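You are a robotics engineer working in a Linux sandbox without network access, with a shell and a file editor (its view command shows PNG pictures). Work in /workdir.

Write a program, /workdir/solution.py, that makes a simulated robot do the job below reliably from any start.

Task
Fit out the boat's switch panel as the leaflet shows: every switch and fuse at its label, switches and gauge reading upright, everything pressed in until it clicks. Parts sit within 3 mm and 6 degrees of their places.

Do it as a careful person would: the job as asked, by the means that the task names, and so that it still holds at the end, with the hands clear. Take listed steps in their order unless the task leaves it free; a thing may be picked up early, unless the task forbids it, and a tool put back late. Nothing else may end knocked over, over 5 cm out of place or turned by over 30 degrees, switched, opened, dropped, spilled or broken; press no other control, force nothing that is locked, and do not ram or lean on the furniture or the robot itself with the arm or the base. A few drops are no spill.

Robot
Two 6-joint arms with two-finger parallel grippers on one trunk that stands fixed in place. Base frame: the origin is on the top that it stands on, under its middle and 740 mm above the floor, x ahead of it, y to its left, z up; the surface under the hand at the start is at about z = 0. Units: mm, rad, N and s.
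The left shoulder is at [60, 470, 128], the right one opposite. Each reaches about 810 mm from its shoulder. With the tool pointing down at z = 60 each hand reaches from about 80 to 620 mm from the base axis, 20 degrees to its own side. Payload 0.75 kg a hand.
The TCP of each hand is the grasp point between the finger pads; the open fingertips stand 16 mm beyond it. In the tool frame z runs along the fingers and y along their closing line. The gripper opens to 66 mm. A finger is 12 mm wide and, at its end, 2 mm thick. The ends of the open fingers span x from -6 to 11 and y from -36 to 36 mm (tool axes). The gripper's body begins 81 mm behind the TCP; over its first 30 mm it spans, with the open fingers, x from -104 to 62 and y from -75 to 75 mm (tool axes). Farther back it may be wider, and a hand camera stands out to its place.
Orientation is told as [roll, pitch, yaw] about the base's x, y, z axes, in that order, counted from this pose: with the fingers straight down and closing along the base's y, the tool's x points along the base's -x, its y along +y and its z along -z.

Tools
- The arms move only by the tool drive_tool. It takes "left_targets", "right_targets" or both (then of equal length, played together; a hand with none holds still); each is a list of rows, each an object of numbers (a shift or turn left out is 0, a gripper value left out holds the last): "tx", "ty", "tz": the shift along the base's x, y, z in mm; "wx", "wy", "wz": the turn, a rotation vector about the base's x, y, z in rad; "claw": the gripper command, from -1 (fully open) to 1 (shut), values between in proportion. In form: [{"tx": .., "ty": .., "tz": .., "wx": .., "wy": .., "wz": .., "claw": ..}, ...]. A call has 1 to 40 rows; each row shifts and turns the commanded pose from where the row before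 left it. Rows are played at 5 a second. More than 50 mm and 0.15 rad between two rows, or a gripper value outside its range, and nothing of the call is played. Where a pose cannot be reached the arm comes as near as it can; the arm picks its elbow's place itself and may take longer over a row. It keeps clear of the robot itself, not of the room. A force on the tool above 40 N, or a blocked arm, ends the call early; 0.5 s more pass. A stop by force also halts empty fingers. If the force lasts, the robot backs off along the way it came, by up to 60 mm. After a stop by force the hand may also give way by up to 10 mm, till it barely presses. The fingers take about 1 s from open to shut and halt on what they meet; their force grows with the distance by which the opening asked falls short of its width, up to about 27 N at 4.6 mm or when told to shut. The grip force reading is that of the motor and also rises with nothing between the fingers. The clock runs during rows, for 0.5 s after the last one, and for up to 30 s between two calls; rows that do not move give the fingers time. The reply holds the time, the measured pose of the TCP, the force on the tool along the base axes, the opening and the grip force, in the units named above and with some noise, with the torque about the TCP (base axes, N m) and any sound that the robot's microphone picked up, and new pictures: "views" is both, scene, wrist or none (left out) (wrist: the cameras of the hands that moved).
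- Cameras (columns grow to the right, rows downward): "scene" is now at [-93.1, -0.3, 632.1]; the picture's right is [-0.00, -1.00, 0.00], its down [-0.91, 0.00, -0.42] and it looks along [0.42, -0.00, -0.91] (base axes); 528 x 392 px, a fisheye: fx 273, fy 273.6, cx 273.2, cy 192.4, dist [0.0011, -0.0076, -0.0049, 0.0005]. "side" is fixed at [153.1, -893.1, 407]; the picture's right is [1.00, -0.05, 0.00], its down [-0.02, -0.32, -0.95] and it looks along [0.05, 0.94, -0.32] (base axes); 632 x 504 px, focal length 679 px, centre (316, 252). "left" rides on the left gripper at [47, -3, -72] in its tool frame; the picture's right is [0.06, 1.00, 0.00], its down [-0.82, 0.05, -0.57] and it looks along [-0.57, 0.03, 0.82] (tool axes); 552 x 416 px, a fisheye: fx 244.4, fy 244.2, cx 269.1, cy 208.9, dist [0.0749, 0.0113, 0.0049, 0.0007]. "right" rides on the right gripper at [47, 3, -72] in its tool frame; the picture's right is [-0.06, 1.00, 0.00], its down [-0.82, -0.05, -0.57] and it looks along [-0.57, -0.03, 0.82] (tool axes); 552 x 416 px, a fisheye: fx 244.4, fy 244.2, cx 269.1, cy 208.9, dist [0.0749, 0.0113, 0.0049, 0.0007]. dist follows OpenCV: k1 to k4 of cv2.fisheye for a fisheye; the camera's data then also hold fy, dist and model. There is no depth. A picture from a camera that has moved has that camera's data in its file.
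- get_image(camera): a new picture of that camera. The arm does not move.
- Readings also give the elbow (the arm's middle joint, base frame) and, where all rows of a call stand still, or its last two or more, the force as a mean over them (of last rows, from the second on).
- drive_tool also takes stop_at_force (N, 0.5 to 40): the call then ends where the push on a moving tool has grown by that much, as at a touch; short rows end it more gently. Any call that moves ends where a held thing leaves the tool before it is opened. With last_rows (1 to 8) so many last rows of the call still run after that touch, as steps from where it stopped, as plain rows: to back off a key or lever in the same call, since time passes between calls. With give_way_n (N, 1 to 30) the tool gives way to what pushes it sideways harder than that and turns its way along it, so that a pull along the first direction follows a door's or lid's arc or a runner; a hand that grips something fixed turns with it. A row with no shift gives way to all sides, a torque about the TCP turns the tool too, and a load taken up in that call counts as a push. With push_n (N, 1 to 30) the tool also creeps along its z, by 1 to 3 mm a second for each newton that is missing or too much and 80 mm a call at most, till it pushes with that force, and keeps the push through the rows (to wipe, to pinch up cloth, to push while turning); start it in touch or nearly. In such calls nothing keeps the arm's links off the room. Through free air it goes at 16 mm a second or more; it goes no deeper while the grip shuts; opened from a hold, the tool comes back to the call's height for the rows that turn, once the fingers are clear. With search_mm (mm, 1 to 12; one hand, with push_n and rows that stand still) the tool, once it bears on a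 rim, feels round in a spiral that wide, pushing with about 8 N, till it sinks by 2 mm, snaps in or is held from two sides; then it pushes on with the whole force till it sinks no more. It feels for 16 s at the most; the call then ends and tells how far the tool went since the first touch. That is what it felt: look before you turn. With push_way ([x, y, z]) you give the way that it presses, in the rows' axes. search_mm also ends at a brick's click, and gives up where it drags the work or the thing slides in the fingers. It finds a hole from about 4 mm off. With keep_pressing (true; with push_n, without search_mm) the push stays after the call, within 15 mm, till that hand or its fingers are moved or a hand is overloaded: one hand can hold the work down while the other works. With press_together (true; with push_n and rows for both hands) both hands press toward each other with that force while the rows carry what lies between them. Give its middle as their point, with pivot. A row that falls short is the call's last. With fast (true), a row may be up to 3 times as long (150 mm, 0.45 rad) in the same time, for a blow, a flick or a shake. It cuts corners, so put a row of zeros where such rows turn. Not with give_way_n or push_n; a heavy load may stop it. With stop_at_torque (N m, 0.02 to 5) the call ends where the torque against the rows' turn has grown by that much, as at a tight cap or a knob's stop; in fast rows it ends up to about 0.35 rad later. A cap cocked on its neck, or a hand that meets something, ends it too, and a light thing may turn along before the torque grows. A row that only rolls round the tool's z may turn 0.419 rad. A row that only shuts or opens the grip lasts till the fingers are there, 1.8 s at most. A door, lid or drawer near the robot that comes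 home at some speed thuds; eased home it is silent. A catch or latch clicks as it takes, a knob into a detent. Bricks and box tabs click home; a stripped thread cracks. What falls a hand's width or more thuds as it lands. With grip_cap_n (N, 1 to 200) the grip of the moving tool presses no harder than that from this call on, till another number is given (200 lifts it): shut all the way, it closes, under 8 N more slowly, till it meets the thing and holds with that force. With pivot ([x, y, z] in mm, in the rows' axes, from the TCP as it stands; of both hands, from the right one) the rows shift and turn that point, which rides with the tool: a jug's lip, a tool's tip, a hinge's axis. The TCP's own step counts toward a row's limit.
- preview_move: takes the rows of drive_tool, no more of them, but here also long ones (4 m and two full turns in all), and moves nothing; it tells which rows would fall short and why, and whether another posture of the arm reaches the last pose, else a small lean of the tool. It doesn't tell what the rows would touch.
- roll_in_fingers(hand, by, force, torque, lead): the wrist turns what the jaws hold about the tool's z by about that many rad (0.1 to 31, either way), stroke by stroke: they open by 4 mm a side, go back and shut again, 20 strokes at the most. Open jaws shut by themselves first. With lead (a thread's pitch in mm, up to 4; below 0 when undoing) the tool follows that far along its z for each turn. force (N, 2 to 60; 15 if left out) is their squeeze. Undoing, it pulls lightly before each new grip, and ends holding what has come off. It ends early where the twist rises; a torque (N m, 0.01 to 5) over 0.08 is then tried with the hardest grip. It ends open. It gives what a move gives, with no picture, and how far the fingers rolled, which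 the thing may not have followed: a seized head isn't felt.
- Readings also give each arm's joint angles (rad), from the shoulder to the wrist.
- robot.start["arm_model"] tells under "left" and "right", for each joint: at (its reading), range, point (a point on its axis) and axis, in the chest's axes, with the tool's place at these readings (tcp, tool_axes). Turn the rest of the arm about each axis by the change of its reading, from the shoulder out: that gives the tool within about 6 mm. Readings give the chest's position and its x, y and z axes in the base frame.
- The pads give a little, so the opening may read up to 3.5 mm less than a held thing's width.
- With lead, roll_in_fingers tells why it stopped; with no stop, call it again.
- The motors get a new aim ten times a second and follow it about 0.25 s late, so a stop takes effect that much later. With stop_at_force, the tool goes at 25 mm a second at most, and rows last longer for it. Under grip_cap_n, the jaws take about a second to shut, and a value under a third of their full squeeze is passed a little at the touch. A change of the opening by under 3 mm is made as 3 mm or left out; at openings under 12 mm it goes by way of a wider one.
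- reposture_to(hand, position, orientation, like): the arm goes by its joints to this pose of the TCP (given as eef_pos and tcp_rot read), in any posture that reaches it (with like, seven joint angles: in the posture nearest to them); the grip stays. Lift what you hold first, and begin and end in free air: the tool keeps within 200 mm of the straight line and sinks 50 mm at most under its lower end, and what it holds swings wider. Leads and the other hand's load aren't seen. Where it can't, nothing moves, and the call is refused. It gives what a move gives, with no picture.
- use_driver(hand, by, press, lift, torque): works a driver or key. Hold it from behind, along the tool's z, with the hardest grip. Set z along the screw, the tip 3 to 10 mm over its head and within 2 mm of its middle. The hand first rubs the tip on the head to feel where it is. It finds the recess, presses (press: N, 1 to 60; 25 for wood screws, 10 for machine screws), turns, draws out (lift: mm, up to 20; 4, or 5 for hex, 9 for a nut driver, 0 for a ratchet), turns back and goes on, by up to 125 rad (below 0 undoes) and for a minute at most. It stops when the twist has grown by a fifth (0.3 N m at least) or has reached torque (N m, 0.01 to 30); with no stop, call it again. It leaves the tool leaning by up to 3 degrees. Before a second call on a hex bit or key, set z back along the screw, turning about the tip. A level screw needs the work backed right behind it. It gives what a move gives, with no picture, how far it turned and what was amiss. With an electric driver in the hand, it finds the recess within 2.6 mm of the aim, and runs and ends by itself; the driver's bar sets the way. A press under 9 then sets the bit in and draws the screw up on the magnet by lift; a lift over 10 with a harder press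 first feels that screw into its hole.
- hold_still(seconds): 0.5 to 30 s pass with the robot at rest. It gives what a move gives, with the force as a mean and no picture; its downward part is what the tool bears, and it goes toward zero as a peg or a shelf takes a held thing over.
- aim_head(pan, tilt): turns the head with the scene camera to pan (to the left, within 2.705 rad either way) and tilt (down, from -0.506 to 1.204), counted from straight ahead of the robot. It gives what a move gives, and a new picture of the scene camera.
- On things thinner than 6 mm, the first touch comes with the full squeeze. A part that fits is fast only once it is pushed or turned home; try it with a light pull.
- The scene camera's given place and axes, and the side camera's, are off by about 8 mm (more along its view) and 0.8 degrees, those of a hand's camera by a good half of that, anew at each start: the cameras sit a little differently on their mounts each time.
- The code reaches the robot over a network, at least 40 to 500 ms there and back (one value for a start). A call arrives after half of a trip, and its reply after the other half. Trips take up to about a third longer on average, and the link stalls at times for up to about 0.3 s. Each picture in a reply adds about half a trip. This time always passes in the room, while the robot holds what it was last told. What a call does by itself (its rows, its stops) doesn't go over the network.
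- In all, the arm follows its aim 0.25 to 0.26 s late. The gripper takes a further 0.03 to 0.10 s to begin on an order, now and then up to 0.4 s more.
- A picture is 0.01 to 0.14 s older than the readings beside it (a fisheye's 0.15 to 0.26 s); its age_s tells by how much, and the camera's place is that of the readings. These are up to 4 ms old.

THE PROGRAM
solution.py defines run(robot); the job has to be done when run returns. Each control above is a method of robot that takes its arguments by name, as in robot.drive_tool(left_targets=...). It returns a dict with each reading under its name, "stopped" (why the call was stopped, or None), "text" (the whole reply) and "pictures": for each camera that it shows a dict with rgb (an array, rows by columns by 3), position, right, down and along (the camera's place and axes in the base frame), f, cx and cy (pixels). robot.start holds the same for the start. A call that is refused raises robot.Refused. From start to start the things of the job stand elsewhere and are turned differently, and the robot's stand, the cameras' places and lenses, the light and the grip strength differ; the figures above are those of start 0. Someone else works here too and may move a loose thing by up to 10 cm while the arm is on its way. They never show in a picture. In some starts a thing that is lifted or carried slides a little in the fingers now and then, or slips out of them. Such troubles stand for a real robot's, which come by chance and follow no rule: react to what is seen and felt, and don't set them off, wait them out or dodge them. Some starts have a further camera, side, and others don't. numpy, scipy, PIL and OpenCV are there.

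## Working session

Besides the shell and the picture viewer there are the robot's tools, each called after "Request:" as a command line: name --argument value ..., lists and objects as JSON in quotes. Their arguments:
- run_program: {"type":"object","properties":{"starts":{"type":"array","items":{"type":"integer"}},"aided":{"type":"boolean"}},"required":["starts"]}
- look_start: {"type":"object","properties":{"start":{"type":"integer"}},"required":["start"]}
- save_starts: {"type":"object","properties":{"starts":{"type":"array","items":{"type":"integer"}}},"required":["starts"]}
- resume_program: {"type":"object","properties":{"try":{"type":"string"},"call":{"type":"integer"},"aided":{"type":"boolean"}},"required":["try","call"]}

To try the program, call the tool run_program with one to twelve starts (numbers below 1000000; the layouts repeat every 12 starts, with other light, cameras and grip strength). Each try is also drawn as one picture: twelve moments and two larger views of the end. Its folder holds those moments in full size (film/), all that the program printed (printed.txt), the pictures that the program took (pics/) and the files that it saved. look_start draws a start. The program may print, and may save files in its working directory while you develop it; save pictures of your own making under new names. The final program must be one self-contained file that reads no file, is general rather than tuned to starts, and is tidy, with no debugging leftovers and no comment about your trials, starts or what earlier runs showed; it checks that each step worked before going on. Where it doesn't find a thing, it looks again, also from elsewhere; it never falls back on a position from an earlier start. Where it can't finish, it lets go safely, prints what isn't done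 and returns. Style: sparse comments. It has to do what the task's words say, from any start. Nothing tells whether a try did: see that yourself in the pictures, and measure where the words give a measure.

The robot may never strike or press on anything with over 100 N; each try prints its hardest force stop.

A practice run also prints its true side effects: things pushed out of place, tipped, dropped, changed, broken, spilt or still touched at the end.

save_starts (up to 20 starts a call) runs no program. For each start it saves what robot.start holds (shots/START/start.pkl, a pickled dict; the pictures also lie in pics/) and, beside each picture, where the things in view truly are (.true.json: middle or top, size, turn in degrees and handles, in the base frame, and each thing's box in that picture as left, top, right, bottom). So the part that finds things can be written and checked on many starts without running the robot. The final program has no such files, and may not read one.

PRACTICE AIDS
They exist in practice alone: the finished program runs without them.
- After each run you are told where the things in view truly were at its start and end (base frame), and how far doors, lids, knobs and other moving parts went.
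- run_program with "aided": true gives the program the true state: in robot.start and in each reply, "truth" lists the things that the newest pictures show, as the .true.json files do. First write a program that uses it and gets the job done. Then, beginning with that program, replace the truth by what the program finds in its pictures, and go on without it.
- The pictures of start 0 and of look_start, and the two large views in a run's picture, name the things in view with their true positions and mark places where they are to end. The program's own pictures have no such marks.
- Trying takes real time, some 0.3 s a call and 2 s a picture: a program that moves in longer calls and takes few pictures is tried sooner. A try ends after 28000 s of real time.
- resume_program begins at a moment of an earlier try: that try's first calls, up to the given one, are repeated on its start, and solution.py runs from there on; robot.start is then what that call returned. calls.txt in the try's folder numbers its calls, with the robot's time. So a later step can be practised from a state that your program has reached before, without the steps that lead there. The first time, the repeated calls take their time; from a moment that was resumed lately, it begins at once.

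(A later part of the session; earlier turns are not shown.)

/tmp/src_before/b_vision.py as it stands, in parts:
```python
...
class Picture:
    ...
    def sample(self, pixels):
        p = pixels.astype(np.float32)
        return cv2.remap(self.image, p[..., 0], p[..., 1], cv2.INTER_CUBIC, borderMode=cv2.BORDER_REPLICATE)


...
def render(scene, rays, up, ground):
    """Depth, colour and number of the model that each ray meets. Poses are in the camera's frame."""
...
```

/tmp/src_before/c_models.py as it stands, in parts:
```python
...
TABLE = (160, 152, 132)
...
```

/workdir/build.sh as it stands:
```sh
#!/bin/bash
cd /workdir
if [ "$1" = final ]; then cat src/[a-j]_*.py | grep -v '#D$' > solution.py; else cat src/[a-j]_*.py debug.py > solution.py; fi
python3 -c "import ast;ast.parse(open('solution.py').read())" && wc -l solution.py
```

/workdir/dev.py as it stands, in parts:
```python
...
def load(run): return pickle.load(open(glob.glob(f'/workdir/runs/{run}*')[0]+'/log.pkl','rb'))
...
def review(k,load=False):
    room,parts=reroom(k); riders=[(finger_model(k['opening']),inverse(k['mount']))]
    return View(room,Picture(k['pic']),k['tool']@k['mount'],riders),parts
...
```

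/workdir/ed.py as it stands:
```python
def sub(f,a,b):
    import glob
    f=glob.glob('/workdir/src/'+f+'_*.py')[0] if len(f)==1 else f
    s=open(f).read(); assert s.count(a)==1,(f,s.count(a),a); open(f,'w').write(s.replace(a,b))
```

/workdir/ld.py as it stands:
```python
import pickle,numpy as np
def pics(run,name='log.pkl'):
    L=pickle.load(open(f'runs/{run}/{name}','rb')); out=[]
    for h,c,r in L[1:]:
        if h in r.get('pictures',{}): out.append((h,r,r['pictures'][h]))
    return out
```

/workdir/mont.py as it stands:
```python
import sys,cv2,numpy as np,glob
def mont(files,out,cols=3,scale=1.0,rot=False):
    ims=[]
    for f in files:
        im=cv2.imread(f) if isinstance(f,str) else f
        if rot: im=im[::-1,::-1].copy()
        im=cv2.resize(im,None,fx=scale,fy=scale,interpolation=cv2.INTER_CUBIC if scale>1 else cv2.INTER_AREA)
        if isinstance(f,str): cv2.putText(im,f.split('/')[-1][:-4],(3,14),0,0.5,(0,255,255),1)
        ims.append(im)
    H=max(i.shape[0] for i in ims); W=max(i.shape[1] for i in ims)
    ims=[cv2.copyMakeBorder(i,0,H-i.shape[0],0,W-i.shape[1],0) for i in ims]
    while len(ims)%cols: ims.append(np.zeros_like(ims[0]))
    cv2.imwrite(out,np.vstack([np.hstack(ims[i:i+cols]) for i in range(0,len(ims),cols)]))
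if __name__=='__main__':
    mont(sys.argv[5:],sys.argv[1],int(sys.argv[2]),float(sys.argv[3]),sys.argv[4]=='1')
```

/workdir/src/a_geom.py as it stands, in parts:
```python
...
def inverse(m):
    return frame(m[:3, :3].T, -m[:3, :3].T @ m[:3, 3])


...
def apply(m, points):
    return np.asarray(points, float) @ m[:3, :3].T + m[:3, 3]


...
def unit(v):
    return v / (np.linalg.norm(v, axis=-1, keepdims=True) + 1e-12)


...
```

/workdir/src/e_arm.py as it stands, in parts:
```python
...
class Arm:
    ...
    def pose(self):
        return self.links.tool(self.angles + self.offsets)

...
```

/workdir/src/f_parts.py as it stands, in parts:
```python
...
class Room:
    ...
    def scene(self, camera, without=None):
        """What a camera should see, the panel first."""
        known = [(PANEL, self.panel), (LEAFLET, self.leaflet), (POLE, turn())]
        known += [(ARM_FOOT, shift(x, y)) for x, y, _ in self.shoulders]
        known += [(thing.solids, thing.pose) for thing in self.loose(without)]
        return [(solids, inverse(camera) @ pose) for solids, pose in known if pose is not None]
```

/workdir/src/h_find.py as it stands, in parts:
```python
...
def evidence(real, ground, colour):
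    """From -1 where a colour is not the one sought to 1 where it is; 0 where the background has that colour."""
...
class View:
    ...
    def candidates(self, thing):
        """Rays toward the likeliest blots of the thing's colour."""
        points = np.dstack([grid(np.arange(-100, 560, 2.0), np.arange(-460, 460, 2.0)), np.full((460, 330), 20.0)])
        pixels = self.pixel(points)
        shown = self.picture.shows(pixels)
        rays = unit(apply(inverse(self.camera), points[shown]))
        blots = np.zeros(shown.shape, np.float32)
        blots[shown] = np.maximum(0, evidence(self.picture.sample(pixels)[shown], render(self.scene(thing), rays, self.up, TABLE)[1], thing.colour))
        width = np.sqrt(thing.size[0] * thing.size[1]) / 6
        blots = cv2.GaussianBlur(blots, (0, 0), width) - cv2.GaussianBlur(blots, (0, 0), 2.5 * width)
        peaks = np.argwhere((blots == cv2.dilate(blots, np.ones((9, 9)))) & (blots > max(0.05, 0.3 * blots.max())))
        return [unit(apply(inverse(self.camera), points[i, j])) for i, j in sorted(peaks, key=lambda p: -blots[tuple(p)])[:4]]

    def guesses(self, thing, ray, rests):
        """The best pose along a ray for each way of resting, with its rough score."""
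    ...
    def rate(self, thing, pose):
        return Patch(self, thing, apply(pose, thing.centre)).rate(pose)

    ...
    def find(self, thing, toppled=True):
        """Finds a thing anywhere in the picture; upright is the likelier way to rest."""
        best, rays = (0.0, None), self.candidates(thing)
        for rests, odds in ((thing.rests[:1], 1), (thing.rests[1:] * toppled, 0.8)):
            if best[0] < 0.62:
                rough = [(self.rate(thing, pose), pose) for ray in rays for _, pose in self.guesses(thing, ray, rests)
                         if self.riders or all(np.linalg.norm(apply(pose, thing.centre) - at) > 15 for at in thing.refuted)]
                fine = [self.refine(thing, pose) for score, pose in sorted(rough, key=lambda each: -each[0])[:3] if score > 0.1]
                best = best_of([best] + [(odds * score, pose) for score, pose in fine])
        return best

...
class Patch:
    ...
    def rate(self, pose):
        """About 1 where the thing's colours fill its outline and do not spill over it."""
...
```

View /workdir/v/a.png

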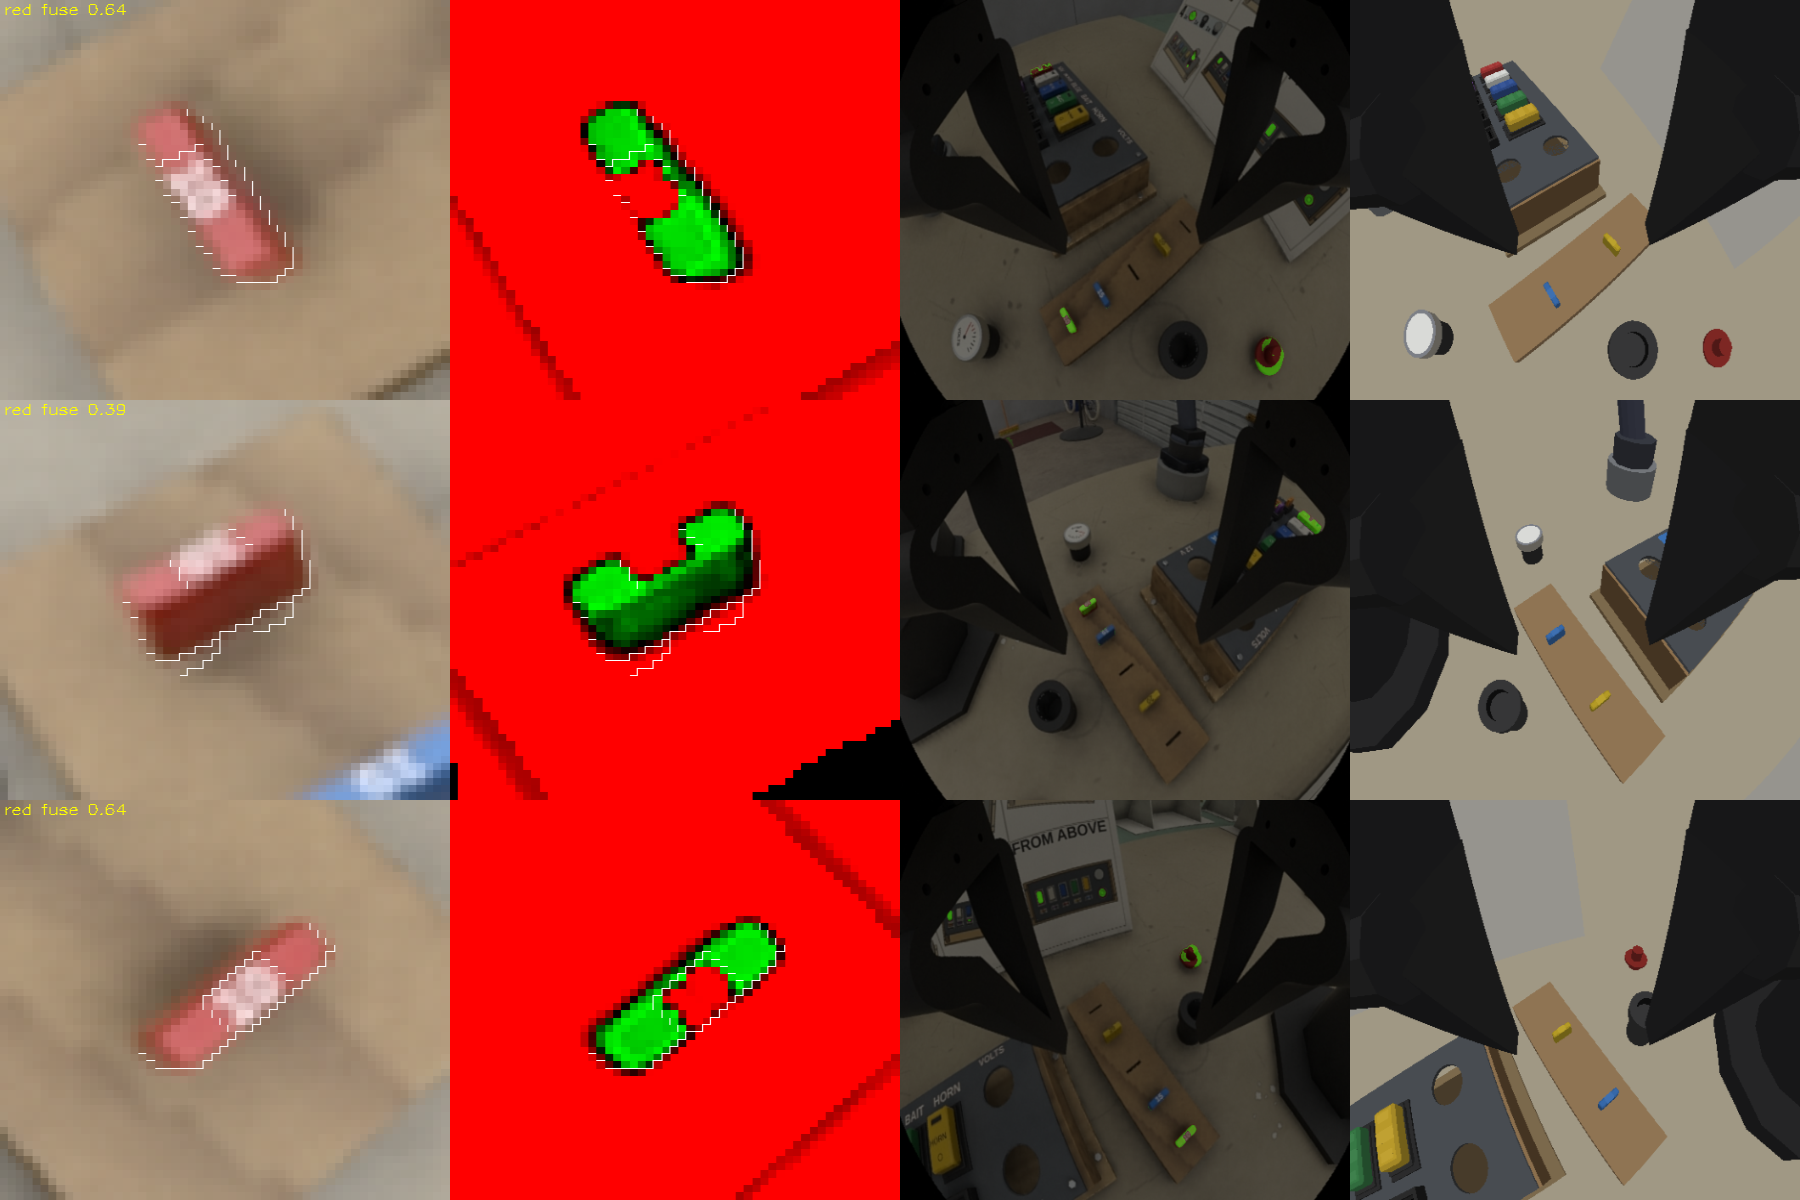

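```bash
cd /workdir && export OMP_NUM_THREADS=1; python3 - <<'E'
from ed import sub
sub('h','''        rays = unit(apply(inverse(self.camera), points[shown]))
        blots = np.zeros(shown.shape, np.float32)
        blots[shown] = np.maximum(0, evidence(self.picture.sample(pixels)[shown], render(self.scene(thing), rays, self.up, TABLE)[1], thing.colour))
''','''        seen = apply(inverse(self.camera), points[shown])
        depth, ground, owner = render(self.scene(thing), unit(seen), self.up, TABLE)
        free = (owner <= 0) | (depth > np.linalg.norm(seen, axis=1))
        blots = np.zeros(shown.shape, np.float32)
        blots[shown] = free * np.maximum(0, evidence(self.picture.sample(pixels)[shown], ground, thing.colour))
''')
sub('h','''(blots > max(0.05, 0.3 * blots.max())))''','''(blots > max(0.04, 0.2 * blots.max())))''')
sub('h','''key=lambda p: -blots[tuple(p)])[:4]]''','''key=lambda p: -blots[tuple(p)])]''')
sub('h','''                rough = [(self.rate(thing, pose), pose) for ray in rays for _, pose in self.guesses(thing, ray, rests)
                         if self.riders''','''                guesses = itertools.islice(filter(None, (list(self.guesses(thing, ray, rests)) for ray in rays)), 5)
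                rough = [(self.rate(thing, pose), pose) for _, pose in itertools.chain(*guesses)
                         if self.riders''')
E
python3 - <<'E'
from dev import *
import time
for run in ('030_start19','030_start16','030_start14','030_start26'):
  for k in load(run):
    if k['tag']=='look':
        v,parts=review(k); t=time.time()
        print(run,k['part'],[(n[:3],round(v.find(p,False)[0],2)) for n,p in parts.items() if 'fuse' in n and (p.pose is None or p.pose[2,3]<20)],round(time.time()-t,1))
E
cat src/e_arm.py
```

```text
030_start19 orange fuse [('ora', np.float64(0.86)), ('pur', np.float64(0.69)), ('red', np.float64(0.61)), ('yel', np.float64(0.87)), ('blu', np.float64(0.9))] 2.4
030_start19 red fuse [('red', np.float64(0.63)), ('yel', np.float64(0.88)), ('blu', np.float64(0.9))] 1.3
030_start19 red fuse [('red', np.float64(0.4)), ('yel', np.float64(0.86)), ('blu', np.float64(0.63))] 1.1
030_start19 red fuse [('red', np.float64(0.64)), ('yel', np.float64(0.83)), ('blu', np.float64(0.82))] 0.5
030_start19 red fuse [('red', 0.0), ('yel', np.float64(0.65)), ('blu', np.float64(0.54))] 1.2
030_start19 red fuse [('red', np.float64(0.47)), ('yel', 0.0), ('blu', np.float64(0.65))] 0.8
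030_start16 orange fuse [('ora', np.float64(0.88)), ('pur', np.float64(0.67)), ('red', np.float64(0.62)), ('yel', np.float64(0.88)), ('blu', np.float64(0.88))] 2.0
030_start16 red fuse [('red', np.float64(0.66)), ('yel', np.float64(0.87)), ('blu', np.float64(0.88))] 1.2
030_start16 red fuse [('red', np.float64(0.45)), ('yel', np.float64(0.91)), ('blu', np.float64(0.73))] 1.0
030_start14 orange fuse [('ora', np.float64(0.86)), ('pur', np.float64(0.7)), ('red', np.float64(0.68)), ('yel', np.float64(0.88)), ('blu', np.float64(0.92))] 1.3
030_start26 orange fuse [('ora', np.float64(0.81)), ('pur', np.float64(0.72)), ('red', np.float64(0.66)), ('yel', np.float64(0.83)), ('blu', np.float64(0.86))] 1.4

# ---------------------------------------------------------------- moving an arm

MOUNTS = {"left": pose_of([48.5, -3.4, -71.5, -0.4885, -0.4617, 1.4589]),
          "right": pose_of([48.7, 3.0, -72.3, -0.4666, -0.4979, 1.5727])}
ROW = ("tx", "ty", "tz", "wx", "wy", "wz")
STIFFNESS = np.array([43, 260, 250, 10, 37, 10]) * 1e3  # N mm per rad
JOINTS = np.arange(6)


class Arm:
    """Poses are where the tool truly is: the joints' readings plus their calibrated offsets."""

    def __init__(self, robot, hand):
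        self.robot, self.hand = robot, hand
        self.links = Links(robot.start, hand)
        self.offsets, self.mount, self.other, self.clicked = np.zeros(6), MOUNTS[hand], None, False
        self.lags = np.array([[-0.5, -26, -17, 0, 0, -0.5], [0.5, -2, -5, 0, 3.5, 0.5]]) * 1e-3  # turning back, forth
        self.vague = np.ones((2, 6))
        self.part = self.width = None  # what it holds, and the fingers' gap on it
        self.hold = self.settled = None  # that part's pose in the tool's frame: now, and as it came to rest there
        self.side = np.sign(self.links.shoulder[1])
        self.home = flat(250, 430 * self.side, -0.3 * self.side, 200) @ DOWN
        self.note(robot.start)
        self.aim = self.reading
        try:  # makes the commanded pose a known one
            self.note(robot.reposture_to(hand=hand, position=robot.start[hand + "_eef_pos"],
                                         orientation=robot.start[hand + "_tcp_rot"]))
        except robot.Refused:
            pass

    def note(self, reply):
        rot = Rotation.from_euler("xyz", reply[self.hand + "_tcp_rot"]).as_matrix()
        self.reading = frame(rot, reply[self.hand + "_eef_pos"]) @ DOWN
        at, q = self.reading[:3, 3], self.links.joints(self.reading)
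        q += np.clip(np.delete(reply[self.hand + "_joint angles"], 2) - q, -0.004, 0.004) / 2
        self.angles = q + np.linalg.pinv(self.links.jacobian(q, at)[:3]) @ (at - self.links.tool(q)[:3, 3])
        self.opening = reply[self.hand + "_grip_width"]
        self.force = np.array(reply.get(self.hand + "_mean force", reply[self.hand + "_ft_force"]))
        for sound in re.findall("snap|pop", str(reply.get("heard"))):
            self.clicked = sound == "snap"
        self.reply = reply

    @property
    def pose(self):
        return self.links.tool(self.angles + self.offsets)

    @property
    def camera(self):
        return self.pose @ self.mount

    def parked(self):
        return np.linalg.norm(self.pose[:3, 3] - self.home[:3, 3]) < 45

    def fingers(self):
        return finger_model(self.opening), inverse(self.mount)

    def drive(self, aims=(), opening=None, rest=1, look=False, **options):
        """Plays commanded joint angles as rows. Returns the picture if one is asked for."""
        rows = []
        for aim in map(self.links.tool, aims):
            move = between(self.aim, aim)
            n = 1 + int(max(np.linalg.norm(move[:3]) / 48, np.linalg.norm(move[3:]) / 0.145))
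            rows += [dict(zip(ROW, (move / n).tolist()))] * n
            self.aim = aim
        rows += [{}] * rest
        if opening is not None:
            rows = [dict(row, claw=float(np.clip(1 - opening / 33, -1, 1))) for row in rows]
        while rows:
            part, rows = rows[:40], rows[40:]
            self.note(self.robot.drive_tool(**{self.hand + "_targets": part}, **options,
                                            views="wrist" if look and not rows else "none"))
            if self.reply["stopped"]:
                self.aim = self.reading
                break
        if look:
            return Picture(self.reply["pictures"][self.hand]) if self.hand in self.reply["pictures"] else self.look()

    def look(self):
        return self.drive(look=True)

    def learn(self, moved):
        """Takes in how far the joints that have just turned freely came to rest from their commands."""
        side, sure = (moved > 0).astype(int), np.abs(moved) > 0.003
        gain = sure * self.vague[side, JOINTS] / (1 + self.vague[side, JOINTS])
        news = gain * np.clip(self.links.joints(self.aim) - self.angles - self.lags[side, JOINTS], -0.01, 0.01)
        alike = np.array([1, 0, 0.2, 1, 1, 1])
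        self.lags[side, JOINTS] += news
        self.lags[1 - side, JOINTS] += alike * news
        self.vague[side, JOINTS] *= 1 - gain
        self.vague[1 - side, JOINTS] *= 1 - alike * gain
        self.vague += 0.01

    def follow(self, poses, free=True, **options):
        """Moves through true poses, each joint led by the lag that friction gives it."""
        first = last = self.angles
        lag, aims, way = self.links.joints(self.aim) - first, [], np.zeros(6)
        for pose in poses:
            q = self.links.joints(pose) - self.offsets
            share = np.clip(np.abs(q - last) / 0.002, 0, 1)
            lag = lag + share * (np.where(q > last, self.lags[1], self.lags[0]) - lag)
            way = (q - last) + way * (way * (q - last) > 0)
            aims.append(q + lag)
            last = q
        picture = self.drive(aims, **options)
        self.vague = np.minimum(self.vague + 3 * np.abs(last - first).max(), 1.5)
        if free and not self.reply["stopped"]:
            self.learn(way * (np.abs(way) > 0.012))
        return picture

    def go(self, goal, step=25.0, **options):
        return self.follow(line(self.pose, goal, step), **options)

    def allows(self, poses):
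        """Asks the robot whether it can follow these poses."""
        last, rows = self.aim, []
        for pose in poses[::-(1 + len(poses) // 40)][::-1]:
            aim = self.links.tool(self.links.joints(pose) - self.offsets)
            rows.append(dict(zip(ROW, between(last, aim).tolist())))
            last = aim
        try:
            return "every row is in reach" in self.robot.preview_move(**{self.hand + "_targets": rows})["text"]
        except self.robot.Refused:
            return False

    def reaches(self, pose, above=65):
        """Whether it can come down on a pose. While the other arm is in the way, the robot cannot tell."""
        way = sweep(self, raised(self.pose, 120), shift(z=above) @ pose) + [shift(z=z) @ pose for z in (above / 2, -8)]
        return not self.other.parked() or self.allows(way)

    def relax(self, **options):
        """Takes the strain out of the joints, so that they do not creep."""
        return self.drive([self.angles + self.lags.mean(0)], **options)

    def step(self, change, **options):
        """Turns joints by small angles. As they stick, the light ones take a run-up and the shoulder lifts first."""
        before, rest, wanted = self.angles, self.lags.mean(0), self.angles + change
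        short = (change != 0) & (np.abs(change) < 0.008)
        way = np.where(short & np.isin(JOINTS, (1, 2)), 1, np.sign(change))
        run_up = short * way * np.array([0.005, 0.006, 0.006, 0.009, 0.009, 0.009]) + short * (way != np.sign(change)) * -change
        lag = np.where(way == 0, rest, self.lags[(way > 0).astype(int), JOINTS])
        back = before - run_up + np.where(short, self.lags[(way < 0).astype(int), JOINTS], rest)
        self.drive([back, back] * int(short.any()) + [wanted + lag], **options)
        if not self.reply["stopped"]:
            self.learn(np.where(short, way, change))

    def settle(self, goal, within=1.0, tries=6):
        """Closes in on a nearby pose, to within so many mm at the fingertips."""
        wanted = self.links.joints(goal) - self.offsets
        for attempt in range(tries + 1):
            error = wanted - self.angles
            slopes = self.links.jacobian(self.angles, apply(self.pose, (0, 0, 25))) * np.repeat([1, 60], 3)[:, None]
            miss, shares = np.linalg.norm(slopes @ error), np.abs(error) * np.linalg.norm(slopes, axis=0)
            if miss < within or attempt == tries or self.reply["stopped"]:
                return miss
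            self.step(error * (shares > min(0.6 * within, 0.7 * shares.max())))

    def trim(self, point, target, within=0.25, tries=12):
        """Aims the wrist so that lowering the shoulder alone brings a point of the tool onto a target."""
        for attempt in range(tries + 1):
            at = apply(self.pose, point)
            slopes = self.links.jacobian(self.angles + self.offsets, at)[:3]
            change = np.zeros(6)
            change[[1, 3, 4]] = np.linalg.solve(slopes[:, [1, 3, 4]], target - at)
            change[1] = 0
            off = np.abs(change) * np.linalg.norm(slopes[:2], axis=0)
            wrong = off > within * (1 + attempt / tries)
            if not wrong.any() or attempt == tries or self.reply["stopped"]:
                return np.linalg.norm(off)
            self.step(change * wrong)

    def dip(self, depth, beyond=0.0):
        """Lowers the hand by the shoulder alone, by so many mm and an angle beyond."""
        lever = -self.links.jacobian(self.angles, self.pose[:3, 3])[2, 1]
        q, change = self.angles + self.lags.mean(0), depth / lever + beyond
        q[1] = self.angles[1] + self.lags[1, 1]
        self.drive([q + (JOINTS == 1) * change * share for share in (0.6, 0.85, 1)])

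    def bear(self, pose, point, forces, **options):
        """Holds a pose while a point of the tool exerts one force after the other."""
        q = self.links.joints(pose) - self.offsets
        strains = np.asarray(forces) @ self.links.jacobian(q, apply(self.links.tool(q), point))[:3] / STIFFNESS
        lags = self.lags.mean(0) + np.clip(strains / 0.004, -1, 1) * (self.lags[1] - self.lags[0]) / 2
        self.drive(q + lags + strains, **options)


class Calibration:
    """The panel's place, the joints' offsets and the cameras' mounts that best explain the views of the panel."""

    def __init__(self, arms, panel):
        self.arms, self.guess, self.panel, self.views = arms, panel, panel, []
        self.mounts = [arm.mount for arm in arms]
        each = [0.025, 0.008, 0.008, 0.05, 0.04, 0.05, 0.3, 0.2, 0.4, 0.002, 0.0025, 0.001]
        self.prior = np.linalg.inv(spread(12, 12, 0.15, 0.0005, 0.0005, 0.025, *each * len(arms)))
        self.state, self.covariance = np.zeros(len(self.prior)), np.linalg.inv(self.prior)

    def slopes(self, arm, angles):
        """The camera's pose, and how each unknown moves it against the panel."""
        k, into = 6 + 12 * self.arms.index(arm), adjoint(inverse(self.panel))
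        tool = arm.links.tool(angles + arm.offsets)
        slopes = np.zeros((6, len(self.state)))
        slopes[:, :6] = -np.eye(6)
        slopes[:, k:k + 6] = into @ arm.links.jacobian(angles + arm.offsets, np.zeros(3))
        slopes[:, k + 6:k + 12] = into @ adjoint(tool)
        return tool @ arm.mount, slopes

    def doubt(self, arm):
        slopes = self.slopes(arm, arm.angles)[1]
        return slopes @ self.covariance @ slopes.T

    def add(self, arm, fit):
        to_tool = adjoint(inverse(fit.pose) @ inverse(arm.mount))
        noise = 3 * np.linalg.inv(fit.information + 1e-6 * np.eye(6))
        noise += to_tool @ spread(0.2, 0.2, 0.2, 0.001, 0.001, 0.001) @ to_tool.T
        self.views.append((arm, arm.angles, fit.pose, np.linalg.inv(noise)))
        for step in range(3):
            normal, pull = self.prior.copy(), -self.prior @ self.state
            for viewer, angles, seen, weight in self.views:
                camera, slopes = self.slopes(viewer, angles)
                error = vector_of(inverse(self.panel) @ camera @ seen)
                if step:
                    weight = weight / (1 + error @ weight @ error / 25)
                normal += slopes.T @ weight @ slopes
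                pull -= slopes.T @ weight @ error
            self.covariance = np.linalg.inv(normal)
            self.state += self.covariance @ pull
            self.panel = self.guess @ pose_of(self.state[:6])
            for each, mount, own in zip(self.arms, self.mounts, self.state[6:].reshape(-1, 12)):
                each.offsets, each.mount = own[:6].copy(), pose_of(own[6:]) @ mount
```

```bash
cd /workdir && ./build.sh
```

```text
1861 solution.py
```

Request:
run_program --starts '[100,101,102,103,104,105,106,107,108,109,111]'

```text
start 100: the program ran to its end; ended at 1614 s after 987 calls; force stops 0; side effects: none; picture: runs/031_start100/film.png
truly, at the start (base frame, mm): red rocker switch middle [62.0, 230.0, 18.0], turned -123.0 degrees; white rocker switch middle [73.0, 99.0, 18.0], turned -129.0 degrees; blue rocker switch middle [301.0, 117.0, 18.0], turned -80.0 degrees; green rocker switch middle [204.0, 139.0, 18.0], turned -85.0 degrees; yellow rocker switch middle [384.0, 163.0, 18.0], turned -98.0 degrees; orange fuse middle [275.0, -236.0, 17.0], turned -93.0 degrees; purple fuse middle [343.0, -239.0, 17.0], turned -93.0 degrees; red fuse middle [207.0, -232.0, 17.0], turned -93.0 degrees; yellow fuse middle [309.0, -237.0, 17.0], turned -93.0 degrees; blue fuse middle [241.0, -234.0, 17.0], turned -93.0 degrees; volt gauge middle [42.0, -247.0, 17.0], turned -49.0 degrees; power outlet middle [156.0, -345.0, 17.0], turned -51.0 degrees; rubber dust cap middle [415.0, -318.0, 12.0], turned -99.0 degrees; switch panel leaflet middle [545.0, 28.0, 133.0], turned -96.0 degrees; fuse stand middle [275.0, -236.0, 7.0], turned -3.0 degrees
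truly, at the end (base frame, mm): red rocker switch middle [225.0, 72.0, 46.0], turned -90.0 degrees; white rocker switch middle [225.0, 30.0, 46.0], turned -90.0 degrees; blue rocker switch middle [225.0, -12.0, 46.0], turned -90.0 degrees; green rocker switch middle [225.0, -54.0, 46.0], turned -90.0 degrees; yellow rocker switch middle [225.0, -96.0, 46.0], turned -90.0 degrees; orange fuse middle [183.0, 72.0, 59.0], turned -90.0 degrees; purple fuse middle [183.0, 30.0, 59.0], turned -91.0 degrees; red fuse middle [183.0, -12.0, 59.0], turned -90.0 degrees; yellow fuse middle [183.0, -54.0, 59.0], turned -90.0 degrees; blue fuse middle [183.0, -96.0, 59.0], turned -90.0 degrees; volt gauge middle [244.0, -148.0, 41.0], turned -91.0 degrees; power outlet middle [59.0, -141.0, 17.0], turned -97.0 degrees; rubber dust cap middle [415.0, -318.0, 12.0], turned -99.0 degrees; fuse stand middle [278.0, -235.0, 7.0], turned -3.0 degrees; motor rotor middle [235.0, -840.0, 50.0], turned -80.0 degrees

start 101: the program ran to its end; ended at 1348 s after 866 calls; force stops 0; side effects: none; picture: runs/031_start101/film.png
truly, at the start (base frame, mm): red rocker switch middle [47.0, 262.0, 18.0], turned -85.0 degrees; white rocker switch middle [0.0, 216.0, 18.0], turned -99.0 degrees; blue rocker switch middle [156.0, 317.0, 18.0], turned -88.0 degrees; green rocker switch middle [118.0, 211.0, 18.0], turned -113.0 degrees; yellow rocker switch middle [304.0, 216.0, 18.0], turned -74.0 degrees; orange fuse middle [158.0, -201.0, 17.0], turned -90.0 degrees; purple fuse middle [226.0, -201.0, 17.0], turned -90.0 degrees; red fuse middle [90.0, -201.0, 17.0], turned -90.0 degrees; yellow fuse middle [192.0, -201.0, 17.0], turned -90.0 degrees; blue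 fuse middle [124.0, -201.0, 17.0], turned -90.0 degrees; volt gauge middle [-6.0, -164.0, 17.0], turned -116.0 degrees; power outlet middle [84.0, -320.0, 20.0], turned -96.0 degrees; rubber dust cap middle [204.0, -306.0, 12.0], turned -117.0 degrees; switch panel leaflet middle [448.0, -77.0, 133.0], turned -80.0 degrees; fuse stand middle [158.0, -201.0, 7.0], turned 0.0 degrees
truly, at the end (base frame, mm): red rocker switch middle [175.0, 122.0, 46.0], turned -90.0 degrees; white rocker switch middle [175.0, 80.0, 46.0], turned -90.0 degrees; blue rocker switch middle [175.0, 38.0, 46.0], turned -90.0 degrees; green rocker switch middle [175.0, -4.0, 46.0], turned -90.0 degrees; yellow rocker switch middle [175.0, -46.0, 46.0], turned -90.0 degrees; orange fuse middle [133.0, 122.0, 60.0], turned -90.0 degrees; purple fuse middle [133.0, 80.0, 59.0], turned -90.0 degrees; red fuse middle [133.0, 38.0, 59.0], turned -90.0 degrees; yellow fuse middle [133.0, -4.0, 59.0], turned -90.0 degrees; blue fuse middle [133.0, -46.0, 59.0], turned -91.0 degrees; volt gauge middle [194.0, -98.0, 41.0], turned -90.0 degrees; power outlet middle [136.0, -98.0, 38.0], turned 86.0 degrees; rubber dust cap middle [136.0, -98.0, 61.0], turned 18.0 degrees; fuse stand middle [159.0, -200.0, 7.0], turned 0.0 degrees; motor rotor middle [185.0, -790.0, 50.0], turned -80.0 degrees; switch panel leaflet middle [448.0, -77.0, 133.0], turned -80.0 degrees

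start 102: the program ran to its end; ended at 1009 s after 588 calls; force stops 0; side effects: none; picture: runs/031_start102/film.png
truly, at the start (base frame, mm): red rocker switch middle [291.0, -181.0, 18.0], turned 69.0 degrees; white rocker switch middle [214.0, -262.0, 18.0], turned 69.0 degrees; blue rocker switch middle [67.0, -305.0, 18.0], turned 83.0 degrees; green rocker switch middle [220.0, -199.0, 18.0], turned 110.0 degrees; yellow rocker switch middle [3.0, -138.0, 18.0], turned 111.0 degrees; orange fuse middle [221.0, 201.0, 17.0], turned 82.0 degrees; purple fuse middle [154.0, 210.0, 17.0], turned 82.0 degrees; red fuse middle [289.0, 192.0, 17.0], turned 82.0 degrees; yellow fuse middle [188.0, 206.0, 17.0], turned 82.0 degrees; blue fuse middle [255.0, 196.0, 17.0], turned 82.0 degrees; volt gauge middle [78.0, 225.0, 17.0], turned 135.0 degrees; power outlet middle [163.0, 285.0, 20.0], turned 61.0 degrees; rubber dust cap middle [10.0, 252.0, 12.0], turned 60.0 degrees; fuse stand middle [221.0, 201.0, 7.0], turned 172.0 degrees
truly, at the end (base frame, mm): red rocker switch middle [125.0, -122.0, 46.0], turned 90.0 degrees; white rocker switch middle [125.0, -80.0, 46.0], turned 90.0 degrees; blue rocker switch middle [125.0, -38.0, 46.0], turned 90.0 degrees; green rocker switch middle [125.0, 4.0, 46.0], turned 90.0 degrees; yellow rocker switch middle [125.0, 46.0, 46.0], turned 90.0 degrees; orange fuse middle [167.0, -122.0, 59.0], turned 90.0 degrees; purple fuse middle [167.0, -80.0, 59.0], turned 90.0 degrees; red fuse middle [167.0, -38.0, 59.0], turned 91.0 degrees; yellow fuse middle [167.0, 4.0, 59.0], turned 90.0 degrees; blue fuse middle [167.0, 46.0, 59.0], turned 90.0 degrees; volt gauge middle [106.0, 98.0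, 41.0], turned 91.0 degrees; power outlet middle [164.0, 98.0, 38.0], turned -103.0 degrees; rubber dust cap middle [164.0, 98.0, 61.0], turned 60.0 degrees; fuse stand middle [218.0, 200.0, 7.0], turned 172.0 degrees; motor rotor middle [115.0, 790.0, 50.0], turned 100.0 degrees

start 103: the program ran to its end; ended at 1279 s after 689 calls; force stops 0; side effects: none; picture: runs/031_start103/film.png
truly, at the start (base frame, mm): red rocker switch middle [43.0, 233.0, 18.0], turned -108.0 degrees; white rocker switch middle [134.0, 162.0, 18.0], turned -94.0 degrees; blue rocker switch middle [320.0, 93.0, 18.0], turned -101.0 degrees; green rocker switch middle [319.0, 40.0, 18.0], turned -55.0 degrees; yellow rocker switch middle [261.0, 218.0, 18.0], turned -79.0 degrees; orange fuse middle [210.0, -258.0, 17.0], turned -85.0 degrees; purple fuse middle [278.0, -252.0, 17.0], turned -85.0 degrees; red fuse middle [142.0, -263.0, 17.0], turned -85.0 degrees; yellow fuse middle [244.0, -255.0, 17.0], turned -85.0 degrees; blue fuse middle [176.0, -260.0, 17.0], turned -85.0 degrees; volt gauge middle [54.0, -236.0, 17.0], turned -112.0 degrees; power outlet middle [210.0, -326.0, 20.0], turned -84.0 degrees; rubber dust cap middle [275.0, -386.0, 12.0], turned -98.0 degrees; switch panel leaflet middle [504.0, -169.0, 133.0], turned -103.0 degrees; fuse stand middle [210.0, -258.0, 7.0], turned 5.0 degrees
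truly, at the end (base frame, mm): red rocker switch middle [225.0, 72.0, 46.0], turned -90.0 degrees; white rocker switch middle [225.0, 30.0, 46.0], turned -90.0 degrees; blue rocker switch middle [225.0, -12.0, 46.0], turned -90.0 degrees; green rocker switch middle [225.0, -54.0, 46.0], turned -90.0 degrees; yellow rocker switch middle [225.0, -96.0, 46.0], turned -90.0 degrees; orange fuse middle [183.0, 72.0, 59.0], turned -91.0 degrees; purple fuse middle [183.0, 30.0, 59.0], turned -91.0 degrees; red fuse middle [183.0, -12.0, 59.0], turned -90.0 degrees; yellow fuse middle [183.0, -54.0, 59.0], turned -91.0 degrees; blue fuse middle [183.0, -96.0, 59.0], turned -91.0 degrees; volt gauge middle [244.0, -148.0, 41.0], turned -91.0 degrees; power outlet middle [186.0, -148.0, 38.0], turned -11.0 degrees; rubber dust cap middle [186.0, -148.0, 61.0], turned 21.0 degrees; fuse stand middle [210.0, -256.0, 7.0], turned 5.0 degrees; switch panel leaflet middle [504.0, -169.0, 133.0], turned -103.0 degrees; motor rotor middle [235.0, -840.0, 50.0], turned -80.0 degrees

start 104: the program ran to its end; ended at 1281 s after 659 calls; force stops 0; side effects: none; picture: runs/031_start104/film.png
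truly, at the start (base frame, mm): red rocker switch middle [24.0, 207.0, 18.0], turned -68.0 degrees; white rocker switch middle [23.0, 146.0, 18.0], turned -94.0 degrees; blue rocker switch middle [107.0, 245.0, 18.0], turned -109.0 degrees; green rocker switch middle [185.0, 216.0, 18.0], turned -108.0 degrees; yellow rocker switch middle [294.0, 97.0, 18.0], turned -57.0 degrees; orange fuse middle [207.0, -195.0, 17.0], turned -99.0 degrees; purple fuse middle [274.0, -206.0, 17.0], turned -99.0 degrees; red fuse middle [140.0, -184.0, 17.0], turned -99.0 degrees; yellow fuse middle [240.0, -200.0, 17.0], turned -99.0 degrees; blue fuse middle [173.0, -189.0, 17.0], turned -99.0 degrees; volt gauge middle [61.0, -169.0, 17.0], turned -70.0 degrees; power outlet middle [54.0, -269.0, 20.0], turned -62.0 degrees; rubber dust cap middle [135.0, -333.0, 12.0], turned -95.0 degrees; switch panel leaflet middle [497.0, -37.0, 133.0], turned -97.0 degrees; fuse stand middle [207.0, -195.0, 7.0], turned -9.0 degrees
truly, at the end (base frame, mm): red rocker switch middle [175.0, 122.0, 46.0], turned -91.0 degrees; white rocker switch middle [175.0, 80.0, 46.0], turned -90.0 degrees; blue rocker switch middle [175.0, 38.0, 46.0], turned -90.0 degrees; green rocker switch middle [175.0, -4.0, 46.0], turned -90.0 degrees; yellow rocker switch middle [175.0, -46.0, 46.0], turned -90.0 degrees; orange fuse middle [133.0, 122.0, 59.0], turned -90.0 degrees; purple fuse middle [133.0, 80.0, 59.0], turned -90.0 degrees; red fuse middle [133.0, 38.0, 59.0], turned -90.0 degrees; yellow fuse middle [133.0, -4.0, 59.0], turned -90.0 degrees; blue fuse middle [133.0, -46.0, 59.0], turned -90.0 degrees; volt gauge middle [194.0, -98.0, 41.0], turned -91.0 degrees; power outlet middle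 [136.0, -98.0, 38.0], turned 43.0 degrees; rubber dust cap middle [136.0, -98.0, 61.0], turned 69.0 degrees; fuse stand middle [208.0, -194.0, 7.0], turned -10.0 degrees; motor rotor middle [185.0, -790.0, 50.0], turned -80.0 degrees; rotor holder middle [185.0, -820.0, 10.0], turned -90.0 degrees

start 105: the program ran to its end; ended at 1159 s after 768 calls; force stops 1, the hardest at 40 N; side effects: none; picture: runs/031_start105/film.png
truly, at the start (base frame, mm): red rocker switch middle [190.0, -283.0, 18.0], turned 91.0 degrees; white rocker switch middle [305.0, -112.0, 18.0], turned 109.0 degrees; blue rocker switch middle [180.0, -233.0, 18.0], turned 122.0 degrees; green rocker switch middle [229.0, -107.0, 18.0], turned 103.0 degrees; yellow rocker switch middle [87.0, -226.0, 18.0], turned 63.0 degrees; orange fuse middle [174.0, 188.0, 17.0], turned 96.0 degrees; purple fuse middle [106.0, 181.0, 17.0], turned 96.0 degrees; red fuse middle [241.0, 195.0, 17.0], turned 96.0 degrees; yellow fuse middle [140.0, 185.0, 17.0], turned 96.0 degrees; blue fuse middle [208.0, 192.0, 17.0], turned 96.0 degrees; volt gauge middle [200.0, 267.0, 17.0], turned 64.0 degrees; power outlet middle [-5.0, 226.0, 20.0], turned 124.0 degrees; rubber dust cap middle [85.0, 267.0, 12.0], turned 70.0 degrees; fuse stand middle [174.0, 188.0, 7.0], turned -174.0 degrees
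truly, at the end (base frame, mm): red rocker switch middle [125.0, -122.0, 46.0], turned 90.0 degrees; white rocker switch middle [125.0, -80.0, 46.0], turned 90.0 degrees; blue rocker switch middle [125.0, -38.0, 46.0], turned 90.0 degrees; green rocker switch middle [125.0, 4.0, 46.0], turned 90.0 degrees; yellow rocker switch middle [125.0, 46.0, 46.0], turned 90.0 degrees; orange fuse middle [167.0, -122.0, 59.0], turned 90.0 degrees; purple fuse middle [167.0, -80.0, 59.0], turned 90.0 degrees; red fuse middle [167.0, -38.0, 59.0], turned 90.0 degrees; yellow fuse middle [167.0, 4.0, 59.0], turned 90.0 degrees; blue fuse middle [167.0, 46.0, 59.0], turned 90.0 degrees; volt gauge middle [106.0, 98.0, 41.0], turned 90.0 degrees; power outlet middle [164.0, 98.0, 38.0], turned -87.0 degrees; rubber dust cap middle [164.0, 98.0, 61.0], turned -170.0 degrees; fuse stand middle [175.0, 187.0, 7.0], turned -174.0 degrees; motor rotor middle [115.0, 790.0, 50.0], turned 100.0 degrees

start 106: the program ran to its end; ended at 1172 s after 698 calls; force stops 0; side effects: none; picture: runs/031_start106/film.png
truly, at the start (base frame, mm): red rocker switch middle [69.0, 167.0, 18.0], turned -110.0 degrees; white rocker switch middle [175.0, 201.0, 18.0], turned -71.0 degrees; blue rocker switch middle [300.0, 232.0, 18.0], turned -90.0 degrees; green rocker switch middle [244.0, 152.0, 18.0], turned -60.0 degrees; yellow rocker switch middle [312.0, 129.0, 18.0], turned -121.0 degrees; orange fuse middle [143.0, -234.0, 17.0], turned -99.0 degrees; purple fuse middle [210.0, -244.0, 17.0], turned -99.0 degrees; red fuse middle [76.0, -223.0, 17.0], turned -99.0 degrees; yellow fuse middle [177.0, -239.0, 17.0], turned -99.0 degrees; blue fuse middle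 [109.0, -228.0, 17.0], turned -99.0 degrees; volt gauge middle [173.0, -336.0, 17.0], turned -75.0 degrees; power outlet middle [299.0, -260.0, 20.0], turned -114.0 degrees; rubber dust cap middle [312.0, -347.0, 12.0], turned -104.0 degrees; switch panel leaflet middle [513.0, -105.0, 133.0], turned -79.0 degrees; fuse stand middle [143.0, -234.0, 7.0], turned -9.0 degrees
truly, at the end (base frame, mm): red rocker switch middle [225.0, 72.0, 46.0], turned -90.0 degrees; white rocker switch middle [225.0, 30.0, 46.0], turned -90.0 degrees; blue rocker switch middle [225.0, -12.0, 46.0], turned -90.0 degrees; green rocker switch middle [225.0, -54.0, 46.0], turned -90.0 degrees; yellow rocker switch middle [225.0, -96.0, 46.0], turned -89.0 degrees; purple fuse middle [183.0, 30.0, 59.0], turned -90.0 degrees; red fuse middle [183.0, -12.0, 59.0], turned -90.0 degrees; yellow fuse middle [183.0, -54.0, 59.0], turned -90.0 degrees; blue fuse middle [183.0, -96.0, 59.0], turned -90.0 degrees; volt gauge middle [244.0, -148.0, 41.0], turned -90.0 degrees; power outlet middle [186.0, -148.0, 38.0], turned -89.0 degrees; rubber dust cap middle [186.0, -148.0, 61.0], turned 166.0 degrees; fuse stand middle [142.0, -232.0, 7.0], turned -9.0 degrees; switch panel leaflet middle [513.0, -105.0, 133.0], turned -79.0 degrees; motor rotor middle [235.0, -840.0, 50.0], turned -80.0 degrees

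start 107: the program ran to its end; ended at 975 s after 600 calls; force stops 0; side effects: none; picture: runs/031_start107/film.png
truly, at the start (base frame, mm): red rocker switch middle [49.0, 226.0, 18.0], turned -94.0 degrees; white rocker switch middle [162.0, 168.0, 18.0], turned -107.0 degrees; blue rocker switch middle [309.0, 226.0, 18.0], turned -124.0 degrees; green rocker switch middle [320.0, 76.0, 18.0], turned -89.0 degrees; yellow rocker switch middle [407.0, 134.0, 18.0], turned -85.0 degrees; orange fuse middle [217.0, -239.0, 17.0], turned -95.0 degrees; purple fuse middle [285.0, -246.0, 17.0], turned -95.0 degrees; red fuse middle [150.0, -233.0, 17.0], turned -95.0 degrees; yellow fuse middle [251.0, -243.0, 17.0], turned -95.0 degrees; blue fuse middle [183.0, -236.0, 17.0], turned -95.0 degrees; volt gauge middle [131.0, -325.0, 17.0], turned -65.0 degrees; power outlet middle [210.0, -378.0, 20.0], turned -95.0 degrees; rubber dust cap middle [321.0, -307.0, 12.0], turned -106.0 degrees; switch panel leaflet middle [510.0, -170.0, 133.0], turned -104.0 degrees; fuse stand middle [217.0, -239.0, 7.0], turned -5.0 degrees
truly, at the end (base frame, mm): red rocker switch middle [225.0, 72.0, 46.0], turned -90.0 degrees; white rocker switch middle [225.0, 30.0, 46.0], turned -90.0 degrees; blue rocker switch middle [225.0, -12.0, 46.0], turned -90.0 degrees; green rocker switch middle [225.0, -54.0, 46.0], turned -90.0 degrees; yellow rocker switch middle [225.0, -96.0, 46.0], turned -90.0 degrees; orange fuse middle [183.0, 72.0, 59.0], turned -91.0 degrees; purple fuse middle [183.0, 30.0, 59.0], turned -90.0 degrees; red fuse middle [183.0, -12.0, 59.0], turned -90.0 degrees; yellow fuse middle [183.0, -54.0, 59.0], turned -91.0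 degrees; blue fuse middle [183.0, -96.0, 59.0], turned -92.0 degrees; volt gauge middle [244.0, -148.0, 41.0], turned -91.0 degrees; power outlet middle [186.0, -148.0, 38.0], turned 128.0 degrees; rubber dust cap middle [186.0, -148.0, 61.0], turned -91.0 degrees; fuse stand middle [218.0, -238.0, 7.0], turned -5.0 degrees; switch panel leaflet middle [510.0, -170.0, 133.0], turned -104.0 degrees; motor rotor middle [235.0, -840.0, 50.0], turned -80.0 degrees

start 108: the program ran to its end; ended at 1085 s after 626 calls; force stops 0; side effects: none; picture: runs/031_start108/film.png
truly, at the start (base frame, mm): red rocker switch middle [89.0, 114.0, 18.0], turned -53.0 degrees; white rocker switch middle [100.0, 169.0, 18.0], turned -85.0 degrees; blue rocker switch middle [118.0, 238.0, 18.0], turned -56.0 degrees; green rocker switch middle [321.0, 84.0, 18.0], turned -105.0 degrees; yellow rocker switch middle [329.0, 135.0, 18.0], turned -108.0 degrees; orange fuse middle [214.0, -266.0, 17.0], turned -94.0 degrees; purple fuse middle [281.0, -271.0, 17.0], turned -94.0 degrees; red fuse middle [146.0, -262.0, 17.0], turned -94.0 degrees; yellow fuse middle [248.0, -269.0, 17.0], turned -94.0 degrees; blue fuse middle [180.0, -264.0, 17.0], turned -94.0 degrees; volt gauge middle [164.0, -344.0, 17.0], turned -104.0 degrees; power outlet middle [223.0, -339.0, 20.0], turned -101.0 degrees; rubber dust cap middle [336.0, -349.0, 12.0], turned -66.0 degrees; fuse stand middle [214.0, -266.0, 7.0], turned -4.0 degrees; switch panel leaflet middle [488.0, -34.0, 133.0], turned -96.0 degrees
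truly, at the end (base frame, mm): red rocker switch middle [225.0, 72.0, 46.0], turned -90.0 degrees; white rocker switch middle [225.0, 30.0, 46.0], turned -90.0 degrees; blue rocker switch middle [225.0, -12.0, 46.0], turned -90.0 degrees; green rocker switch middle [225.0, -54.0, 46.0], turned -90.0 degrees; yellow rocker switch middle [225.0, -96.0, 46.0], turned -90.0 degrees; orange fuse middle [183.0, 72.0, 59.0], turned -90.0 degrees; purple fuse middle [183.0, 30.0, 59.0], turned -90.0 degrees; red fuse middle [183.0, -12.0, 59.0], turned -90.0 degrees; yellow fuse middle [183.0, -54.0, 59.0], turned -90.0 degrees; blue fuse middle [183.0, -96.0, 59.0], turned -90.0 degrees; volt gauge middle [244.0, -148.0, 41.0], turned -90.0 degrees; power outlet middle [186.0, -148.0, 38.0], turned -57.0 degrees; rubber dust cap middle [186.0, -148.0, 61.0], turned 84.0 degrees; fuse stand middle [214.0, -266.0, 7.0], turned -4.0 degrees; motor rotor middle [235.0, -840.0, 50.0], turned -80.0 degrees

start 109: the program ran to its end; ended at 1072 s after 665 calls; force stops 0; side effects: none; picture: runs/031_start109/film.png
truly, at the start (base frame, mm): red rocker switch middle [134.0, 267.0, 18.0], turned -124.0 degrees; white rocker switch middle [40.0, 123.0, 18.0], turned -74.0 degrees; blue rocker switch middle [241.0, 224.0, 18.0], turned -105.0 degrees; green rocker switch middle [215.0, 166.0, 18.0], turned -108.0 degrees; yellow rocker switch middle [316.0, 211.0, 18.0], turned -112.0 degrees; orange fuse middle [197.0, -246.0, 17.0], turned -96.0 degrees; purple fuse middle [265.0, -253.0, 17.0], turned -96.0 degrees; red fuse middle [129.0, -240.0, 17.0], turned -96.0 degrees; yellow fuse middle [231.0, -250.0, 17.0], turned -96.0 degrees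; blue fuse middle [163.0, -243.0, 17.0], turned -96.0 degrees; volt gauge middle [46.0, -306.0, 17.0], turned -98.0 degrees; power outlet middle [162.0, -354.0, 20.0], turned -84.0 degrees; rubber dust cap middle [246.0, -346.0, 12.0], turned -97.0 degrees; fuse stand middle [197.0, -246.0, 7.0], turned -6.0 degrees; switch panel leaflet middle [486.0, -137.0, 133.0], turned -74.0 degrees
truly, at the end (base frame, mm): red rocker switch middle [225.0, 72.0, 46.0], turned -91.0 degrees; white rocker switch middle [225.0, 30.0, 46.0], turned -90.0 degrees; blue rocker switch middle [225.0, -12.0, 46.0], turned -90.0 degrees; green rocker switch middle [225.0, -54.0, 46.0], turned -90.0 degrees; yellow rocker switch middle [225.0, -96.0, 46.0], turned -90.0 degrees; orange fuse middle [183.0, 72.0, 59.0], turned -90.0 degrees; purple fuse middle [183.0, 30.0, 59.0], turned -89.0 degrees; red fuse middle [183.0, -12.0, 59.0], turned -89.0 degrees; yellow fuse middle [183.0, -54.0, 59.0], turned -90.0 degrees; blue fuse middle [183.0, -96.0, 59.0], turned -89.0 degrees; volt gauge middle [244.0, -148.0, 41.0], turned -91.0 degrees; power outlet middle [186.0, -148.0, 38.0], turned 63.0 degrees; rubber dust cap middle [186.0, -148.0, 61.0], turned 53.0 degrees; fuse stand middle [198.0, -246.0, 7.0], turned -6.0 degrees; switch panel leaflet middle [486.0, -137.0, 133.0], turned -74.0 degrees; motor rotor middle [235.0, -840.0, 50.0], turned -80.0 degrees

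start 111: the program ran to its end; ended at 1003 s after 660 calls; force stops 0; side effects: none; picture: runs/031_start111/film.png
truly, at the start (base frame, mm): red rocker switch middle [35.0, 196.0, 18.0], turned -93.0 degrees; white rocker switch middle [-3.0, 147.0, 18.0], turned -69.0 degrees; blue rocker switch middle [143.0, 278.0, 18.0], turned -93.0 degrees; green rocker switch middle [118.0, 223.0, 18.0], turned -86.0 degrees; yellow rocker switch middle [273.0, 129.0, 18.0], turned -113.0 degrees; orange fuse middle [189.0, -191.0, 17.0], turned -93.0 degrees; purple fuse middle [257.0, -194.0, 17.0], turned -93.0 degrees; red fuse middle [121.0, -188.0, 17.0], turned -93.0 degrees; yellow fuse middle [223.0, -192.0, 17.0], turned -93.0 degrees; blue fuse middle [155.0, -189.0, 17.0], turned -93.0 degrees; volt gauge middle [46.0, -222.0, 17.0], turned -58.0 degrees; power outlet middle [100.0, -312.0, 20.0], turned -78.0 degrees; rubber dust cap middle [260.0, -280.0, 12.0], turned -87.0 degrees; switch panel leaflet middle [467.0, -39.0, 133.0], turned -90.0 degrees; fuse stand middle [189.0, -191.0, 7.0], turned -3.0 degrees
truly, at the end (base frame, mm): red rocker switch middle [175.0, 122.0, 46.0], turned -90.0 degrees; white rocker switch middle [175.0, 80.0, 46.0], turned -90.0 degrees; blue rocker switch middle [175.0, 38.0, 46.0], turned -91.0 degrees; green rocker switch middle [175.0, -4.0, 46.0], turned -90.0 degrees; yellow rocker switch middle [175.0, -46.0, 46.0], turned -90.0 degrees; orange fuse middle [133.0, 122.0, 59.0], turned -90.0 degrees; purple fuse middle [133.0, 80.0, 59.0], turned -90.0 degrees; red fuse middle [133.0, 38.0, 59.0], turned -91.0 degrees; yellow fuse middle [133.0, -4.0, 59.0], turned -90.0 degrees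; blue fuse middle [133.0, -46.0, 59.0], turned -90.0 degrees; volt gauge middle [194.0, -98.0, 41.0], turned -90.0 degrees; power outlet middle [136.0, -98.0, 38.0], turned 100.0 degrees; rubber dust cap middle [136.0, -98.0, 61.0], turned 168.0 degrees; fuse stand middle [189.0, -189.0, 7.0], turned -2.0 degrees; motor rotor middle [185.0, -790.0, 50.0], turned -80.0 degrees; rotor holder middle [185.0, -820.0, 10.0], turned -90.0 degrees
```

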